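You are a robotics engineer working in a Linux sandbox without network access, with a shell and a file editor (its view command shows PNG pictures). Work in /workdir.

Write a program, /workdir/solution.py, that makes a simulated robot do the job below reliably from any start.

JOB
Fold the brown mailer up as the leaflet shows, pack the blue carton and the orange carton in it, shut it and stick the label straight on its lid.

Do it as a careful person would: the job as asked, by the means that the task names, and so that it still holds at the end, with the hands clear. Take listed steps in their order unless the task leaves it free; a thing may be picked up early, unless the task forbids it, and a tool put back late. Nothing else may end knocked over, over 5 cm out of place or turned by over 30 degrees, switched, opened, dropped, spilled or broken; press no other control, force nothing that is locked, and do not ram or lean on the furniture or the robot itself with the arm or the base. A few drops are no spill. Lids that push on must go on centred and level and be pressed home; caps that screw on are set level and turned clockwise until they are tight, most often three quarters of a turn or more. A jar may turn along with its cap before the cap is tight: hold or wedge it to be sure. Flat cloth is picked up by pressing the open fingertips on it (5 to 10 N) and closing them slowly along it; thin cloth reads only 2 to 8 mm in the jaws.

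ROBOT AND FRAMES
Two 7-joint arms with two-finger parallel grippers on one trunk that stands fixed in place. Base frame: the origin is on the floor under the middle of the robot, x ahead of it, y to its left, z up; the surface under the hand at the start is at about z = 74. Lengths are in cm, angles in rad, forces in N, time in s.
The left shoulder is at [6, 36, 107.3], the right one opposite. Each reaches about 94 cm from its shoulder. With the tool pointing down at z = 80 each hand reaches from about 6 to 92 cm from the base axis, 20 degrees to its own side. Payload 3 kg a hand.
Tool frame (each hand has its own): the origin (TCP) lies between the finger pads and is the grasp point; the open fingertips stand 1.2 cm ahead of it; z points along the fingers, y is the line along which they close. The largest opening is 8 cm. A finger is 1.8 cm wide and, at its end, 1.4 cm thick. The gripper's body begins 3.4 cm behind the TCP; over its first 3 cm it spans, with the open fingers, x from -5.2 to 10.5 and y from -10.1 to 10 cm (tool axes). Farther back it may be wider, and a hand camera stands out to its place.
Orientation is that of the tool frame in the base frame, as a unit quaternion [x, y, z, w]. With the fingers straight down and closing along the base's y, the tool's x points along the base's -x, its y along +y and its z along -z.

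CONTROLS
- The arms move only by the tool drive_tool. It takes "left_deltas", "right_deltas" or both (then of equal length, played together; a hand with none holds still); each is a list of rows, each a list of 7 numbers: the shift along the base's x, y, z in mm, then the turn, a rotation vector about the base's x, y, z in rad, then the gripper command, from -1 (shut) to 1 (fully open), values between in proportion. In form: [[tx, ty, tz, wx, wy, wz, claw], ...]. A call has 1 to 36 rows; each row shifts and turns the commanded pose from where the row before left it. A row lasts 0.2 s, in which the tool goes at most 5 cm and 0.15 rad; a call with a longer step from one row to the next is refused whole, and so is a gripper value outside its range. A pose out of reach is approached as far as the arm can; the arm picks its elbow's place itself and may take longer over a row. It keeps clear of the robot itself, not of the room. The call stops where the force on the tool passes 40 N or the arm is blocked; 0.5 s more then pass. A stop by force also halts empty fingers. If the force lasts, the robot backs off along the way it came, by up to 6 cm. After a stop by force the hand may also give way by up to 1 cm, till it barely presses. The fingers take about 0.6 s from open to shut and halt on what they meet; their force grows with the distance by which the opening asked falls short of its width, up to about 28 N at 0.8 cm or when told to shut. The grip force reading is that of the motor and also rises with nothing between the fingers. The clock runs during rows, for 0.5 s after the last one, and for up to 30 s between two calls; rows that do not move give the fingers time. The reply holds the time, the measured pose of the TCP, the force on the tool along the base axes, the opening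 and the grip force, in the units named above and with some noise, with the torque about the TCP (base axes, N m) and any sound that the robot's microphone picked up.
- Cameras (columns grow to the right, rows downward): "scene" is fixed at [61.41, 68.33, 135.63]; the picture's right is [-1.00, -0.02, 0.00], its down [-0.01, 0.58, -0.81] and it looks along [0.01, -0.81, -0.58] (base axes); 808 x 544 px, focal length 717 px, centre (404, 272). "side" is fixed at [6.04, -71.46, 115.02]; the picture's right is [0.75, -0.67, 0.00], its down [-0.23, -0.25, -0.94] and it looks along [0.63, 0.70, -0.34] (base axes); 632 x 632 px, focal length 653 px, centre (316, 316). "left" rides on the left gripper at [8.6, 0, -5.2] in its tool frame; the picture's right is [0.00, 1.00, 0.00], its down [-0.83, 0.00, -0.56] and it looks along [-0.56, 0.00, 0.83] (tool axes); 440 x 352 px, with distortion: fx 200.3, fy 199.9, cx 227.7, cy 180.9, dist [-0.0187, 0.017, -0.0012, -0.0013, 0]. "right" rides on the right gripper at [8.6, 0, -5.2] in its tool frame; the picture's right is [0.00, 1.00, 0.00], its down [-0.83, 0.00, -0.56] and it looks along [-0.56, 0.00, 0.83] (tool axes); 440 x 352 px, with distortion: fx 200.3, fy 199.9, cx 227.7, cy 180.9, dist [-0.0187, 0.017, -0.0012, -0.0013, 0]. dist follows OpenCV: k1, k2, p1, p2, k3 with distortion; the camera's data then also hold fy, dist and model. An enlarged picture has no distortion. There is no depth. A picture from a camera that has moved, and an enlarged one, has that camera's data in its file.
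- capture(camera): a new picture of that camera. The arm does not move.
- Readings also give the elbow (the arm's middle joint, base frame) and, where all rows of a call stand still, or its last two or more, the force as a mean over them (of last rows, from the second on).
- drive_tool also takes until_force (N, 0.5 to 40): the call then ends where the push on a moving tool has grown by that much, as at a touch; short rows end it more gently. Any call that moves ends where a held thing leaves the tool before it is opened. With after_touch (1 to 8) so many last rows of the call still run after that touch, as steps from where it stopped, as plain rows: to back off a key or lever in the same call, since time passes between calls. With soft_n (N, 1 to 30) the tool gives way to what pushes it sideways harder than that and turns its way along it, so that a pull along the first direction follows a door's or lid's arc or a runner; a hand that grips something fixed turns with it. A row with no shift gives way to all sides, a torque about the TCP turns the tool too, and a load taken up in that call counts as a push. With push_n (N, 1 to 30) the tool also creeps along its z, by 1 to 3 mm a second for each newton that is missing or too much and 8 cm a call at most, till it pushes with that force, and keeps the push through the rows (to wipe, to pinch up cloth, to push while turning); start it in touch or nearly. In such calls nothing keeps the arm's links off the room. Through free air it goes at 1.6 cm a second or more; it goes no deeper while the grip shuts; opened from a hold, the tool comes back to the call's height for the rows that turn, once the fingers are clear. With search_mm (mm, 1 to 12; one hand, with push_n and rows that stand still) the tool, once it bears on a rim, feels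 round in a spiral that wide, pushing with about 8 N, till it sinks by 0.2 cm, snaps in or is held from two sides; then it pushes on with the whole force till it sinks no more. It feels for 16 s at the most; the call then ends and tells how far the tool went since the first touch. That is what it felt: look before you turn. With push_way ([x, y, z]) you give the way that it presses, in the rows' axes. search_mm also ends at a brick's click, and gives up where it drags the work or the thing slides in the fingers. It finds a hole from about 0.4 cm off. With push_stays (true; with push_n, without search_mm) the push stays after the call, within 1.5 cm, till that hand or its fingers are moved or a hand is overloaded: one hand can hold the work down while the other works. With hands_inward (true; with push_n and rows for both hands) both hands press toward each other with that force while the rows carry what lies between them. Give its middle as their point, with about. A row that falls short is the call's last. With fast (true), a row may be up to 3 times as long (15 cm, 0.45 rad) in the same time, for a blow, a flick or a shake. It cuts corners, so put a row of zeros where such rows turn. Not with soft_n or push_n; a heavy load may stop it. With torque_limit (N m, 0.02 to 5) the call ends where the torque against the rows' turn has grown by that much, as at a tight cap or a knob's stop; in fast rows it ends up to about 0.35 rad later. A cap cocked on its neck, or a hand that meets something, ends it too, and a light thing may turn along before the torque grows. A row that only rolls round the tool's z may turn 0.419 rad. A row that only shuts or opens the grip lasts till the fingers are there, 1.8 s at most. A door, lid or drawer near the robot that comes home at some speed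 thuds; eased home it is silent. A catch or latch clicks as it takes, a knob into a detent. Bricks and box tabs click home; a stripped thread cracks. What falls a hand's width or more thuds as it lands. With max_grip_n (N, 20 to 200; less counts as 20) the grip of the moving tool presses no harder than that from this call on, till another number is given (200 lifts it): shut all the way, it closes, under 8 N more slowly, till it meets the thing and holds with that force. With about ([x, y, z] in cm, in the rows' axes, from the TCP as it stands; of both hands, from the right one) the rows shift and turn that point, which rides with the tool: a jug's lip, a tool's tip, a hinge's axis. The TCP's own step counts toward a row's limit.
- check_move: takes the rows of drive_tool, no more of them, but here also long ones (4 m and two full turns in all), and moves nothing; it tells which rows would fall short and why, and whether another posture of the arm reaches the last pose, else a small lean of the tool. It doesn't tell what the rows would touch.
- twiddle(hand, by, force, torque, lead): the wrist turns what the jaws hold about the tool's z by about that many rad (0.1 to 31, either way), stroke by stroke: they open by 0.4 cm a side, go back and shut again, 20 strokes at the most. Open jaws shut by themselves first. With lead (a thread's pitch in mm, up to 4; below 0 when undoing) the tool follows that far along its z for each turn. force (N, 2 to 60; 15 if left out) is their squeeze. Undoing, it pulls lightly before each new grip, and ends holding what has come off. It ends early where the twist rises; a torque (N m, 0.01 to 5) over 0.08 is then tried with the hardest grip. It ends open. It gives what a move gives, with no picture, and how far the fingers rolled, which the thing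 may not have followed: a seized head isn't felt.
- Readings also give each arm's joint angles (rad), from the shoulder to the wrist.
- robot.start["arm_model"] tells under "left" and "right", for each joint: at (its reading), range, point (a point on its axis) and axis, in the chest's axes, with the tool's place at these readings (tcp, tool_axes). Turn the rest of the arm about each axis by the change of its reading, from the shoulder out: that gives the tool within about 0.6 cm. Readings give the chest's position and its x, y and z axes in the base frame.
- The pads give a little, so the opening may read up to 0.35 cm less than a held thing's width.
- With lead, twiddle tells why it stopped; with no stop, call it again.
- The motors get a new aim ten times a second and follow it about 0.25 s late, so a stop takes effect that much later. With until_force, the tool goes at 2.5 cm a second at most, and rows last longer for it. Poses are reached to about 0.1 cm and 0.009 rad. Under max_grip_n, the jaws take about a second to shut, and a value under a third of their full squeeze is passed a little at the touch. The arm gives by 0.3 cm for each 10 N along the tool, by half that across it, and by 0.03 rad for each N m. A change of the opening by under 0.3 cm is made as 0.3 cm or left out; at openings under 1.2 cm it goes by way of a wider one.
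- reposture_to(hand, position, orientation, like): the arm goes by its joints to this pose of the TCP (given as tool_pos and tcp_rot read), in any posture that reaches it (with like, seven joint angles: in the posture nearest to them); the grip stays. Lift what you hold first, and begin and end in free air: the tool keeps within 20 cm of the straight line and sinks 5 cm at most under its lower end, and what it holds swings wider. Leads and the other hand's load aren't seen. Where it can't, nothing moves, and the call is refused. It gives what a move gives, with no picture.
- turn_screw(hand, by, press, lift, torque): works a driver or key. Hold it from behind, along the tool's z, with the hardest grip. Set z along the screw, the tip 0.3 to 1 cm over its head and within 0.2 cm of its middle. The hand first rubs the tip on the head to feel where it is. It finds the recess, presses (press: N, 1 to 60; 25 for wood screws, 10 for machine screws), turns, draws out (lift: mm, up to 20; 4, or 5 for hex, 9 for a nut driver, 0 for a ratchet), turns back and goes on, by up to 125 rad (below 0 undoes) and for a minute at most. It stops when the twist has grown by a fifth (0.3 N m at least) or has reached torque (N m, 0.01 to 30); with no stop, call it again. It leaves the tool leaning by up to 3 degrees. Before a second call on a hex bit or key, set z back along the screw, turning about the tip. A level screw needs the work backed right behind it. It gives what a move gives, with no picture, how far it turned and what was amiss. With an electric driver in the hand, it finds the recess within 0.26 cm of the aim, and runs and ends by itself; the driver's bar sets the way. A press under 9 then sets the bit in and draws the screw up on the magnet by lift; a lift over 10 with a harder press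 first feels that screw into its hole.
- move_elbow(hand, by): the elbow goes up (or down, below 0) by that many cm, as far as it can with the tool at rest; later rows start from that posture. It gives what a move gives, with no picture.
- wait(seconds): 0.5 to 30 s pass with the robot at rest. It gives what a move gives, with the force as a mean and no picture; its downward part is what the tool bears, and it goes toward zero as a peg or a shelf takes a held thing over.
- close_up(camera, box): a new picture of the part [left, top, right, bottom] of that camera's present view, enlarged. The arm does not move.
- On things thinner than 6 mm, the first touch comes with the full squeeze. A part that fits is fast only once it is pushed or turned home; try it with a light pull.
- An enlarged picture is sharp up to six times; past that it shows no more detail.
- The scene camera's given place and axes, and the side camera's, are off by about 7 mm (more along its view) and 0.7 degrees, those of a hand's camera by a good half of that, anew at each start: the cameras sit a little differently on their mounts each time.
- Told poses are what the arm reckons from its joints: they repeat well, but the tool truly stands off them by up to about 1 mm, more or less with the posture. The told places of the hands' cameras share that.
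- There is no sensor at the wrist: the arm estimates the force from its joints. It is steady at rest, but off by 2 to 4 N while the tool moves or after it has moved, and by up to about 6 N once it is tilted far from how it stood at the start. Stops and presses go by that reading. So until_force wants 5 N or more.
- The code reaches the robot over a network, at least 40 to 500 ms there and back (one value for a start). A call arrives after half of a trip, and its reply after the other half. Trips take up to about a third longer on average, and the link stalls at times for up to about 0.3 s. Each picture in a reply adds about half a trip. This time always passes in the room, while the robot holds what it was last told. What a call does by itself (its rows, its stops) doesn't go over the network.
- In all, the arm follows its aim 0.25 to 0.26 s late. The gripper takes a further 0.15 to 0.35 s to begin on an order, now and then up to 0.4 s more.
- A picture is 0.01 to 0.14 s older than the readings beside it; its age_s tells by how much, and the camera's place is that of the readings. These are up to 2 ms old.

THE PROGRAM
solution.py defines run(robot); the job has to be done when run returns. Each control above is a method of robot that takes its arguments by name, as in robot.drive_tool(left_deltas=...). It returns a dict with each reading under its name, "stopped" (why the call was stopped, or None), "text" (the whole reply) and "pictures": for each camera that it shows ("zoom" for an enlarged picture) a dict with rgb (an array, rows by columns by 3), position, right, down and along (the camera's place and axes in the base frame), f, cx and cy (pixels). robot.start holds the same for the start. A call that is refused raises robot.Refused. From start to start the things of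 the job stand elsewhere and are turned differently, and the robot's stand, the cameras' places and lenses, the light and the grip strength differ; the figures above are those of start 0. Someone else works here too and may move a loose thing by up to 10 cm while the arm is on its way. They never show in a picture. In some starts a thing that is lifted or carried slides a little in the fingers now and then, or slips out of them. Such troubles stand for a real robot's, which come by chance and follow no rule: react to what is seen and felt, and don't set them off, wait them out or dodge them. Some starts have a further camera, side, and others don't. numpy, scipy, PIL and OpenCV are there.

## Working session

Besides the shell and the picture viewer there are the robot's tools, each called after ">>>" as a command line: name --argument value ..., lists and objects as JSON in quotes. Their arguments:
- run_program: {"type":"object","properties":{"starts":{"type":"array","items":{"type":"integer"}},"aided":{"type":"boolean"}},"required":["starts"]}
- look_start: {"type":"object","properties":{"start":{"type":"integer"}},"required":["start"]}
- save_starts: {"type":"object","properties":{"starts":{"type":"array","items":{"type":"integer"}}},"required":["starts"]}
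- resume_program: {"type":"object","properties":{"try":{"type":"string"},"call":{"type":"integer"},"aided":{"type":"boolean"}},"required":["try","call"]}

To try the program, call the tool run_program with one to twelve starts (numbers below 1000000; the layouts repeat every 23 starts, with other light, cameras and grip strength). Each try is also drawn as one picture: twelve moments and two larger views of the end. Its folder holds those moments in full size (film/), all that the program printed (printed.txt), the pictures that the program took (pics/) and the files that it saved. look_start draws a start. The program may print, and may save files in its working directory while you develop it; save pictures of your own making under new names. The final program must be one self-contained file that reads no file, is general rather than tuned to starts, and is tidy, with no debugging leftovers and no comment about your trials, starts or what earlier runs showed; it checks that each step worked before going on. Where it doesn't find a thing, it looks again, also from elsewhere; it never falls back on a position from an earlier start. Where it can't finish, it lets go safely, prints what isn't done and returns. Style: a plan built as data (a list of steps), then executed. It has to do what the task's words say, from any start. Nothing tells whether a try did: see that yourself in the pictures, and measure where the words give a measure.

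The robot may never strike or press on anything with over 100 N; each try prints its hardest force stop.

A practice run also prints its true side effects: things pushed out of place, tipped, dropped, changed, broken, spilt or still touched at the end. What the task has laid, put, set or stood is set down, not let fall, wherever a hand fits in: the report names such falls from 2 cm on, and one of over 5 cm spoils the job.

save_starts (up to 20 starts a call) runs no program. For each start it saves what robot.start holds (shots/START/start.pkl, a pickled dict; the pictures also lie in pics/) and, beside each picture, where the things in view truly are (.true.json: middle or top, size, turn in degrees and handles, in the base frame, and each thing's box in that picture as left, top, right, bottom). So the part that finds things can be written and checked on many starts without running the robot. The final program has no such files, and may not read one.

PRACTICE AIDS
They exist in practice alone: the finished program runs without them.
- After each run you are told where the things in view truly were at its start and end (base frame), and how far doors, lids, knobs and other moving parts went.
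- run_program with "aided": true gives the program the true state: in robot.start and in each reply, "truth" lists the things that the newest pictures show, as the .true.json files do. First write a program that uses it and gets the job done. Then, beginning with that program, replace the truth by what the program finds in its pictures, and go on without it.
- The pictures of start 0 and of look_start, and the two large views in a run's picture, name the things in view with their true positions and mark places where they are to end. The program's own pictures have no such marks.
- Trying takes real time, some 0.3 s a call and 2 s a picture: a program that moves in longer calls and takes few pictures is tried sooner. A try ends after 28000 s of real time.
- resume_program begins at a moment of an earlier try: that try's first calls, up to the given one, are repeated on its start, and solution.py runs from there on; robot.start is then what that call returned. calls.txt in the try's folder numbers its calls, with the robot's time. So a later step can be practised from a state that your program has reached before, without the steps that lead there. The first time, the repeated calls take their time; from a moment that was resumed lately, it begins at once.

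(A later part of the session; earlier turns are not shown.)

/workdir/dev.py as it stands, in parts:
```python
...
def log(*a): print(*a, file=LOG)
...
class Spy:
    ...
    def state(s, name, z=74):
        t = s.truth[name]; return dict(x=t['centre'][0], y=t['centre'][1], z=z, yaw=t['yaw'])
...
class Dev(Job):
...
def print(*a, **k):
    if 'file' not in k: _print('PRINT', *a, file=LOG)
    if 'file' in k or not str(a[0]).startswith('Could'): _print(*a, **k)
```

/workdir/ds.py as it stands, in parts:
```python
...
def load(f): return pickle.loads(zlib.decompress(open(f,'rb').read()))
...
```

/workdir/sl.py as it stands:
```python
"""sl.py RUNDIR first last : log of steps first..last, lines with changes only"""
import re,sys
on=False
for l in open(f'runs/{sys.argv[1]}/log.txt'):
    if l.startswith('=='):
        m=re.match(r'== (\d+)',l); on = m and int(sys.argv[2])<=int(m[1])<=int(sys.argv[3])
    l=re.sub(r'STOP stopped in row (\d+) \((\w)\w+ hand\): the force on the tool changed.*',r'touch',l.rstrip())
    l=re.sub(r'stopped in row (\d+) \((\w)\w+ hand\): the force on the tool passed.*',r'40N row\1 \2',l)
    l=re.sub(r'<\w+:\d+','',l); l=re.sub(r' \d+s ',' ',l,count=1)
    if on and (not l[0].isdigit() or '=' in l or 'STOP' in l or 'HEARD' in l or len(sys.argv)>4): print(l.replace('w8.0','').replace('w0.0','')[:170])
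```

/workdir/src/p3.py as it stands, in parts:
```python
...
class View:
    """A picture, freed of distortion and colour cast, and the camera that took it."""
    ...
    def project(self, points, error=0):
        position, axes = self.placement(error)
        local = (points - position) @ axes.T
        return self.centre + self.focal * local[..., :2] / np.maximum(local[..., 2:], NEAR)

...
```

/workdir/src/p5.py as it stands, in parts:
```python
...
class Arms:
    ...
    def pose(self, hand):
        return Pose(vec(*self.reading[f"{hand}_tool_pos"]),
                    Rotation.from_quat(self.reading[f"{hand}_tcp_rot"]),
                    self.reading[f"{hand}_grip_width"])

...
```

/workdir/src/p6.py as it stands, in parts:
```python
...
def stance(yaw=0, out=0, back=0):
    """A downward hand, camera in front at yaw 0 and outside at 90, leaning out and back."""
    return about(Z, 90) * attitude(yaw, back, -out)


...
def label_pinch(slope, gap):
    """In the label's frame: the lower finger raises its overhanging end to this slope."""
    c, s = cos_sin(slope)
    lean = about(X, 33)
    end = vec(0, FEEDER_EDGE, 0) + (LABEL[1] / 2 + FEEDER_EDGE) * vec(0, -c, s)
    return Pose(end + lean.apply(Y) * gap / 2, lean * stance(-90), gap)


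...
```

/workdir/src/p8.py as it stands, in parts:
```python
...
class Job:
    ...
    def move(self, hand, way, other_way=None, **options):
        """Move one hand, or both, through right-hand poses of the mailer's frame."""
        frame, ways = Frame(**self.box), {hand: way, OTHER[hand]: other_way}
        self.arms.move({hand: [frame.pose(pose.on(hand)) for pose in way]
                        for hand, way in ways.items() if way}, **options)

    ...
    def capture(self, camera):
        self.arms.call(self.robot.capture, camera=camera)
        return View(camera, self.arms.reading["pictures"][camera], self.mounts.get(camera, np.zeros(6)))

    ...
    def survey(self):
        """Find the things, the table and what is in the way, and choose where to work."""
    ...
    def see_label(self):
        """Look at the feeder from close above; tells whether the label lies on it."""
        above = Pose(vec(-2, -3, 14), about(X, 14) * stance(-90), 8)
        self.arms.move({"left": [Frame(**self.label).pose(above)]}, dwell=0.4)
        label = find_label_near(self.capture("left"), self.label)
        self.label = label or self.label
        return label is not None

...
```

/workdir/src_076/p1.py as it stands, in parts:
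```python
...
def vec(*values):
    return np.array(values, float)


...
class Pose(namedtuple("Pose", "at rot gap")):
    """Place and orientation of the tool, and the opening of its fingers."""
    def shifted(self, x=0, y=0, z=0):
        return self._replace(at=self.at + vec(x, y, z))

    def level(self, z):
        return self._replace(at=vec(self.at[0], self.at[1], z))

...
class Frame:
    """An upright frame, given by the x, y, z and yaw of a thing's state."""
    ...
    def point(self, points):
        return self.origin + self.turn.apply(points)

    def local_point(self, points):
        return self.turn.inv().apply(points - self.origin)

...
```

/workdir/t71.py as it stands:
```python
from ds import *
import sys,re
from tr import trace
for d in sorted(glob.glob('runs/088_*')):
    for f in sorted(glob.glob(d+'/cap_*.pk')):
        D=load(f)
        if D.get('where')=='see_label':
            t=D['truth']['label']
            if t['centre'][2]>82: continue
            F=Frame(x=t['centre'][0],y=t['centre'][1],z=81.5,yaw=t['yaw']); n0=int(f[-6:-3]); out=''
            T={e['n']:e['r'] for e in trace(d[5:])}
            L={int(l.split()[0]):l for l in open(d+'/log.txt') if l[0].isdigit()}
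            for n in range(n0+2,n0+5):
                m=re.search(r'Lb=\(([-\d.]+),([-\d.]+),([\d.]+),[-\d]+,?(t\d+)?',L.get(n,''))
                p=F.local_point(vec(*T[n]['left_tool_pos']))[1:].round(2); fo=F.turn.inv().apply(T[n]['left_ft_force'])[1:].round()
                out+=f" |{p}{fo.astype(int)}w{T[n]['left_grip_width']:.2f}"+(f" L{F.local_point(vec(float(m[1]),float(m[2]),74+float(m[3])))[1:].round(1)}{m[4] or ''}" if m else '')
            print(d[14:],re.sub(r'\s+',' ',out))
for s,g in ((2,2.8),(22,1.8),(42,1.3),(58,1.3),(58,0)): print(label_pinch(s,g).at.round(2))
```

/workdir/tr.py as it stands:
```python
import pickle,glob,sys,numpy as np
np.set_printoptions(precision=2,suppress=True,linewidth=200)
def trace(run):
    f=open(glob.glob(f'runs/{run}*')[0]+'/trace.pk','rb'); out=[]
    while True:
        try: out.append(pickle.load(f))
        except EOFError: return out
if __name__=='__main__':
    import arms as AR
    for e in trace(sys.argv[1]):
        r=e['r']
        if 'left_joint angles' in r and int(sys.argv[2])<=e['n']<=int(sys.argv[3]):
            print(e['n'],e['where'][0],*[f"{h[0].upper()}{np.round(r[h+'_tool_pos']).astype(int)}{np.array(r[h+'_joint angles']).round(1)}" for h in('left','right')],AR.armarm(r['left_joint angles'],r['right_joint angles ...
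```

```bash
cd /workdir && python3 t71.py; python3 sl.py 088_start290 20 20 all | cut -c1-190; ls runs/088_start290 runs/088_start290/pics | tail -40
```

```text
288  |[-2.75 0.88][0 1]w2.79 |[-2.13 2.41][ 0 -1]w1.29 L[0.5 1.1] |[-2.69 2.02][1 0]w0.04
289  |[-2.93 0.83][ 0 -1]w2.82 |[-2.22 2.36][-2 0]w1.27 L[1.1 0.9]t13 |[-2.66 2.38][1 5]w0.06 L[0.6 1.6]t41
290  |[-2.93 0.86][-2 0]w2.84 |[-2.21 2.42][-3 1]w1.33 L[1.2 0.8]t12 |[-2.59 2.3 ][3 4]w0.13 L[1. 1.5]t37
291  |[-2.96 0.86][0 0]w2.81 |[-2.23 2.42][-2 1]w1.33 L[0.4 1.4]t23 |[-2.77 2.12][-1 2]w0.04 L[0.2 1.3]t10
292  |[-2.81 0.88][-1 2]w2.83 |[-2.18 2.41][0 1]w1.32 L[0.3 1.3]t23 |[-2.72 2.1 ][0 1]w0.05 L[0.1 1.3]t11
293  |[-2.88 0.84][-3 0]w2.81 |[-2.26 2.37][-2 0]w1.30 L[0.5 1. ] |[-2.64 2.17][2 2]w0.04 L[0.6 1.1]
294  |[-2.92 0.85][2 1]w2.81 |[-2.27 2.39][0 1]w1.29 L[0.3 1.3]t23 |[-2.85 2.04][ 2 -1]w0.03 L[0. 1.2]t6
295  |[-2.65 0.88][ 0 -2]w2.78 |[-2.03 2.39][ 0 -1]w1.28 L[0.5 1.1] |[-2.52 2.04][3 1]w0.03
296  |[-2.81 0.78][-1 0]w2.75 |[-2.17 2.35][-2 -1]w1.30 L[0.4 1.1] |[-2.64 2.07][0 0]w0.05
298  |[-2.74 0.9 ][ 0 -2]w2.81 |[-2.09 2.4 ][ 0 -1]w1.35 L[0.4 1.3]t25 |[-2.61 2.07][ 1 -2]w0.03 L[0.2 1.4]t14
299  |[-2.83 0.93][ 0 -1]w2.78 |[-2.17 2.46][ 1 -2]w1.32 L[0.5 1. ] |[-2.69 2.18][2 1]w0.02 L[0.5 1.1]
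304  |[-2.94 0.8 ][0 1]w2.84 |[-2.32 2.37][2 1]w1.33 L[0.7 1. ]t16 |[-2.91 2.06][1 2]w0.03 L[-0.1 1.2]t31
[ 0.   -2.57  0.85]
[ 0.   -2.82  1.39]
[ 0.   -2.59  1.96]
[ 0.   -2.08  2.39]
[ 0.   -2.62  2.04]
== 20 stick the label on (call 333)
334 see_label:1653 L[2,-1,0]
336 take_label:1669 L[0,0,0]w2.8
337 take_label:1669 L[-1,-1,0]w2.8
338 take_label:1669 L[-2,-3,1]w1.3 Lb=(69.5,27.7,8.3,-57,t12)
339 take_label:1669 L[4,0,4]w0.1 Lb=(69.3,27.6,9.0,-57,t37)
340 take_label:1671 L[2,-1,0] Lb=(65.4,25.2,14.0,-57,t60)
341 see_label:1653 L[2,-2,1] Lb=(65.7,27.8,16.8,-57,t77)
343 stick_label:1682 L[1,1,2] R[-3,0,0] Lb=(58.9,-8.0,13.8,-91,t55)
344 confirm:1253 Lb=(58.8,-8.0,13.7,-91,t55)
346 stick_label:1685 L[1,1,2] Lb=(58.9,-8.0,8.8,-91,t53)
347 stick_label:1686 L[0,1,7]w0.1 l=92 tf=88 Ri=90 M=(56.7,-5.1,0.1,-91) B=(57.3,-0.7,1.4,-92) O=(57.1,-7.6,1.4,-91) Lb=(58.1,-8.0,6.1,-91,t4)
348 stick_label:1688 R[-3,0,1] M=(56.8,-5.1,0.1,-91) B=(57.4,-0.7,1.4,-91) O=(57.3,-7.6,1.4,-91) Lb=(58.6,-8.4,5.5,-95,t2) STOP stopped in row 3 (left hand): the held thi
349 stick_label:1688 R[-2,0,0]
350 stick_label:1689 R[-4,0,5] Lb=(58.6,-8.4,5.5,-95,t3)
351 stick_label:1691 L[0,-2,1]w1.4 Lb=(58.6,-8.4,5.5,-95,t2)
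352 stick_label:1692 L[2,0,0]w1.4
353 stick_label:1693 L[4,-1,1] R[-5,-1,7]
354 stick_label:1696 R[-4,-1,5] Lb=(58.6,-8.4,5.5,-95,t3)
355 stick_label:1696 R[-3,0,5]
356 stick_label:1696 R[-2,2,4]
357 stick_label:1696 R[-2,1,4]
358 stick_label:1696 R[-4,-1,9]
359 stick_label:1696 R[-5,1,10]
360 go_home:1130 L[1,1,1] R[-2,1,1]
LOOK err [0.07 0.01 0.58] Lw=89(-12)
END 848.8
PRINT END
340_left.json
340_left.png
341_right.json
341_right.png
343_right.json
343_right.png
351_left.json
351_left.png
352_right.json
352_right.png
355_left.json
355_left.png
363_left.json
363_left.png
364_right.json
364_right.png
366_left.json
366_left.png
372_left.json
372_left.png
373_right.json
373_right.png
375_left.json
375_left.png
382_left.json
382_left.png
383_right.json
383_right.png
385_left.json
385_left.png
393_left.json
393_left.png
395_left.json
395_left.png
396_right.json
396_right.png
413_left.json
413_left.png
414_right.json
414_right.png
```

```bash
cd /workdir && cat b.py; cat src/p3.py | sed -n 1,75p; cat ds.py; ls ex*.py x*.py 2>/dev/null | tail
```

```text
"""b.py [final] | [upto=N] [truth=0] [from=RUNDIR:STEP] [extra=file]"""
import sys,glob,base64,pickle,zlib,py_compile
src=''.join(open(f).read() for f in sorted(glob.glob('src/p*.py')))
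cfg={}; extra=''
for a in sys.argv[1:]:
    if a=='final': cfg=None; break
    k,v=a.split('=',1)
    if k=='from':
        d,n=v.split(':'); d=glob.glob(f'runs/{d}*'); assert len(d)==1,d
        raw=open(f'{d[0]}/state_{int(n):02d}.pk','rb').read(); cfg['state']=base64.b64encode(raw).decode(); print('resume',d[0][5:],'call',pickle.loads(zlib.decompress(raw))['n'])
    elif k=='extra': extra=open(v).read()
    elif k=='after': cfg[k]=v
    else: cfg[k]=int(v)
if cfg is not None: src+=f'\nCFG={cfg!r}\n'+open('dev.py').read()+extra
open('solution.py','w').write(src); py_compile.compile('solution.py',doraise=True)
# ---------------------------------------------------------------- pictures

COLOURS = {  # ranges of hue, saturation and brightness in a white-balanced picture
    "card": ((20, 55), (0.2, 0.66), (0.08, 1.5)),
    "table": ((135, 190), (0.3, 1.0), (0.08, 1.5)),
    "orange": ((5, 28), (0.58, 1.0), (0.15, 1.5)),
    "blue": ((205, 240), (0.35, 1.0), (0.3, 1.5)),
    "white": ((0, 360), (0.0, 0.16), (0.5, 1.5)),
    "dark": ((0, 360), (0.0, 0.45), (0.0, 0.45)),
}
NEAR = 6.0
EDGE_FRINGE = 0.4  # pixels by which a blurred border seems to lie inside the true one


def sample(image, pixels):
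    """The image's values at these pixels, interpolated."""
    flat = np.ascontiguousarray(pixels, np.float32).reshape(-1, pixels.shape[-2], 2)
    values = cv2.remap(image, flat, None, cv2.INTER_LINEAR, borderMode=cv2.BORDER_REPLICATE)
    return values.reshape(pixels.shape[:-1] + image.shape[2:])


class View:
    """A picture, freed of distortion and colour cast, and the camera that took it."""

    def __init__(self, camera, picture, mount=np.zeros(6)):
        self.camera, self.mount = camera, mount
        self.focal = vec(picture["f"], picture.get("fy", picture["f"]))
        self.centre = vec(picture["cx"], picture["cy"]) - 0.5
        self.position = vec(*picture["position"])
        self.axes = np.array([picture["right"], picture["down"], picture["along"]], float)
        rgb = picture["rgb"].astype(np.float32) / 255
        if "dist" in picture:
            lens = np.vstack([np.c_[np.diag(self.focal), self.centre], Z])
            maps = cv2.initUndistortRectifyMap(lens, vec(*picture["dist"]), None, lens,
                                               rgb.shape[1::-1], cv2.CV_32FC1)
            rgb = cv2.remap(rgb, *maps, cv2.INTER_LINEAR, borderMode=cv2.BORDER_REPLICATE)
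        _, saturation, value = cv2.split(cv2.cvtColor(rgb, cv2.COLOR_RGB2HSV))
        greys = rgb[(saturation < 0.2) & (value > 0.25) & (value < 0.95)]
        if len(greys) > 500:
            rgb = rgb / np.median(greys / greys.mean(1, keepdims=True), 0)
        self.rgb = cv2.GaussianBlur(rgb, (0, 0), 0.6)
        self.hsv = cv2.cvtColor(self.rgb, cv2.COLOR_RGB2HSV)
        self.size = vec(*rgb.shape[1::-1])

    def mask(self, colour):
        low, high = np.array(COLOURS[colour]).T
        return ((self.hsv >= low) & (self.hsv <= high)).all(2)

    def placement(self, error=0):
        """The camera's position and axes, its mount being off by a shift and a turn."""
        mount = self.mount + error
        turn = cv2.Rodrigues(np.radians(mount[3:]))[0]
        return self.position + mount[:3] @ self.axes, turn.T @ self.axes

    def project(self, points, error=0):
        position, axes = self.placement(error)
        local = (points - position) @ axes.T
        return self.centre + self.focal * local[..., :2] / np.maximum(local[..., 2:], NEAR)

    def holds(self, pixels, border=3):
        return ((pixels >= border) & (pixels <= self.size - 1 - border)).all(-1)

    def draw(self, solids):
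        mask = np.zeros(self.rgb.shape[:2], np.uint8)
        for corners in solids:
            hull = cv2.convexHull(np.round(self.project(corners) * 16).astype(np.int32))
            cv2.fillConvexPoly(mask, hull, 1, shift=4)
        return mask

    def render(self, panels):
        """For each pixel, which of these thin solids is the nearest there, counting from 1."""
        position, axes = self.placement()
        numbers, nearest = np.zeros(self.rgb.shape[:2], np.uint8), np.full(self.rgb.shape[:2], 999, np.float32)
        for number, corners in enumerate(panels, 1):
            mask, local = self.draw([corners]), (corners - position) @ axes.T
"""dataset helpers"""
import sys,pickle,glob,zlib,time
for f in sorted(glob.glob('src/p*.py')): exec(compile(open(f).read(),f,'exec'))
np.set_printoptions(precision=2,suppress=True,linewidth=220)
LONG = {'front': 'front wall', 'back': 'back wall', 'lid': 'lid', 'tuck': 'tuck flap'}
SHORT = {'front': 'fw', 'back': 'bw', 'lid': 'l', 'tuck': 'tf'}
for _s in HANDS:
    for _k, _v, _a in (('front ear',) * 2 + ('fe',), ('back ear',) * 2 + ('be',), ('outer', 'outer wall', 'o'), ('top', 'wall top', 't'), ('inner', 'inner wall', 'i'), ('wing', 'lid wing', 'w')):
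        LONG[f'{_s} {_k}'] = f'{_s} {_v}'; SHORT[f'{_s} {_k}'] = _s[0].upper() + _a
def load(f): return pickle.loads(zlib.decompress(open(f,'rb').read()))
def thing(d,name,z=74):
    t=d['truth'][name]; return dict(x=t['centre'][0],y=t['centre'][1],z=z,yaw=t['yaw'])
def true_box(d): return {**thing(d,'brown mailer'),**{k:d['truth'][v]['now'] for k,v in LONG.items() if v in d['truth']}}
def views_of(d,cams=None): return [View(c,p,d['mounts'].get(c,np.zeros(6))) for c,p,n in d['pics'] if cams is None or c in cams]
def overlay(v,solids=None,scale=1,col=(255,0,255),im=None):
    if im is None: im=cv2.resize((v.rgb.clip(0,1)*255).astype(np.uint8),None,fx=scale,fy=scale,interpolation=cv2.INTER_CUBIC)
    for c in solids or []:
        h=cv2.convexHull(np.round(((v.project(c)+.5)*scale-.5)*16).astype(np.int32)); cv2.polylines(im,[h],True,col,1,cv2.LINE_AA,4)
    return im
def sheet(ims,cols,name='v/a.png'):
    H=max(i.shape[0] for i in ims); W=max(i.shape[1] for i in ims)
    ims=[cv2.copyMakeBorder(i,0,H-i.shape[0],0,W-i.shape[1],0) for i in ims]; ims+=[ims[0]*0]*(-len(ims)%cols)
    cv2.imwrite(name,np.vstack([np.hstack(ims[i:i+cols]) for i in range(0,len(ims),cols)])[...,::-1])
ex.py
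x_label.py
x_sw.py
```

```bash
cd /workdir && cat x_label.py | head -40; python3 - <<'E'
from ds import *
D=load(sorted(glob.glob('runs/088_start290/cap_*.pk'))[-1]); print(D['truth']['label'], D['where'])
D=load(sorted(glob.glob('runs/088_start290/cap_*.pk'))[-2]); print(D['truth']['label'], D['where'],D['label'])
E
```

```text
def tool(spy, arms):
    p = arms.pose('left'); t = spy.truth['label']; log('INHAND', p.rot.inv().apply(vec(*t['centre']) - p.at), t['yaw'], t['tilt'], spy.t - t['t'])
def run(robot):
    spy = Spy(robot); job = Dev(spy); job.survey(); arms = job.arms; ims = []
    job.see_label(); log('label err', err(job.label, spy.state('label')), spy.truth['label'], spy.truth.get('label feeder'))
    L = Frame(**job.label)
    def pinch(y, z, gap):
        rot = about(X, 33) * stance(-90)
        return L.pose(Pose(vec(0, y, z) + gap / 2 * about(X, 33).apply(Y), rot, gap))
    arms.move({'right': [L.pose(Pose(vec(19, -3, 1), stance(90, out=42), 8)).level(98), L.pose(Pose(vec(19, -3, -0.5), stance(90, out=42), 8))]})
    def shot():
        p = spy.capture(camera='right')['pictures']['right']; v = View('right', p, job.mounts['right']); u, w = v.project(L.point(vec(0, -1, 1))); 
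        ims.append(cv2.resize(spy.close_up(camera='right', box=[int(u - 50), int(w - 40), int(u + 50), int(w + 40)])['pictures']['zoom']['rgb'], (500, 400)))
    arms.move({"left": [pinch(-8, 8, 2.8), pinch(-8, 0.1, 2.8)]})
    arms.move({"left": [pinch(-3.9, 0.1, 2.8)]}, 5); shot()
    for p in ((-3.55, .9, 1.8), (-3.1, 1.6, 1.3), (-2.6, 2.05, 1.3), (-2.6, 2.05, 0), (-3, 4.5, 0)):
        with suppress(Trouble): arms.move({"left": [pinch(*p)]}, 2, dwell=0.4)
        shot()
    arms.move({'left': [pinch(-4, 7.5, 0), pinch(-6, 10.5, 0)]}, 3); shot(); ims.pop(0); tool(spy, arms)
    cv2.imwrite('sheet.png', np.vstack([np.hstack(ims[:3]), np.hstack(ims[3:])])[..., ::-1])
{'name': 'label', 'centre': [65.7, 27.8, 90.8], 'size': [5.0, 7.5, 0.0], 'yaw': -57.0, 'tilt': 77, 'foot_top_z': [87.1, 94.5], 't': 809.0} see_label
{'name': 'label', 'centre': [68.5, 27.0, 81.5], 'size': [5.0, 7.5, 0.0], 'yaw': -58.0, 'tilt': 0, 'foot_top_z': [81.5, 81.6], 't': 794.5} see_label {'x': np.float64(68.5), 'y': np.float64(27.0), 'z': 81.5, 'yaw': -60}
```

```bash
cd /workdir && cat > x_pinch.py <<'E'

def tool(spy, arms):
    p = arms.pose('left'); t = spy.truth['label']; log('INHAND', p.rot.inv().apply(vec(*t['centre']) - p.at), t['yaw'], t['tilt'], spy.t - t['t'])
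def run(robot):
    spy = Spy(robot); job = Dev(spy); job.survey(); arms = job.arms; ims = []
    job.see_label(); T = spy.state('label'); L = Frame(**job.label); e = L.local_point(vec(T['x'], T['y'], 81.5))
    off = (-0.35, -0.15, 0.05, 0.25)[int(abs(T['x'] + T['y'] + T['yaw']) * 10) % 4]
    log('label err', e, 'OFF', off); L = Frame(**dict(T, z=81.5)); 
    arms.move({'right': [L.pose(Pose(vec(19, -3, 1), stance(90, out=42), 8)).level(98), L.pose(Pose(vec(19, -3, -0.5), stance(90, out=42), 8))]})
    p = spy.capture(camera='right')['pictures']['right']; v = View('right', p, job.mounts['right']); u, w = v.project(L.point(vec(0, -1, 1)))
    def shot(): ims.append(cv2.resize(spy.close_up(camera='right', box=[int(u - 45), int(w - 40), int(u + 45), int(w + 32)])['pictures']['zoom']['rgb'], (300, 240), interpolation=cv2.INTER_AREA))
    def go(way, speed): 
        with suppress(Trouble): arms.move({'left': [L.pose(q.shifted(y=off)) for q in way]}, speed, dwell=0.2)
    before, pinched = label_pinch(2, 2.8).shifted(y=-0.15), label_pinch(58, 0)
    go([before.shifted(y=-4, z=8), before.shifted(y=-4)], 22); go([before], 5); shot()
    for q in (label_pinch(22, 1.8), label_pinch(42, 1.3), label_pinch(58, 1.3), pinched): go([q], 2); shot()
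    go([pinched.shifted(y=-0.4, z=2.5)], 3); shot()
    go([pinched.shifted(y=y, z=z) for y, z in ((-1.4, 5.5), (-3.4, 8.5))], 3); spy.capture(camera='right'); tool(spy, arms)
    im = np.hstack(ims); cv2.putText(im, str(off), (5, 20), 0, .7, (255, 0, 255), 2); cv2.imwrite('sheet.png', im[..., ::-1])
E
python3 b.py extra=x_pinch.py scene=0
```

```text
(no output)
```

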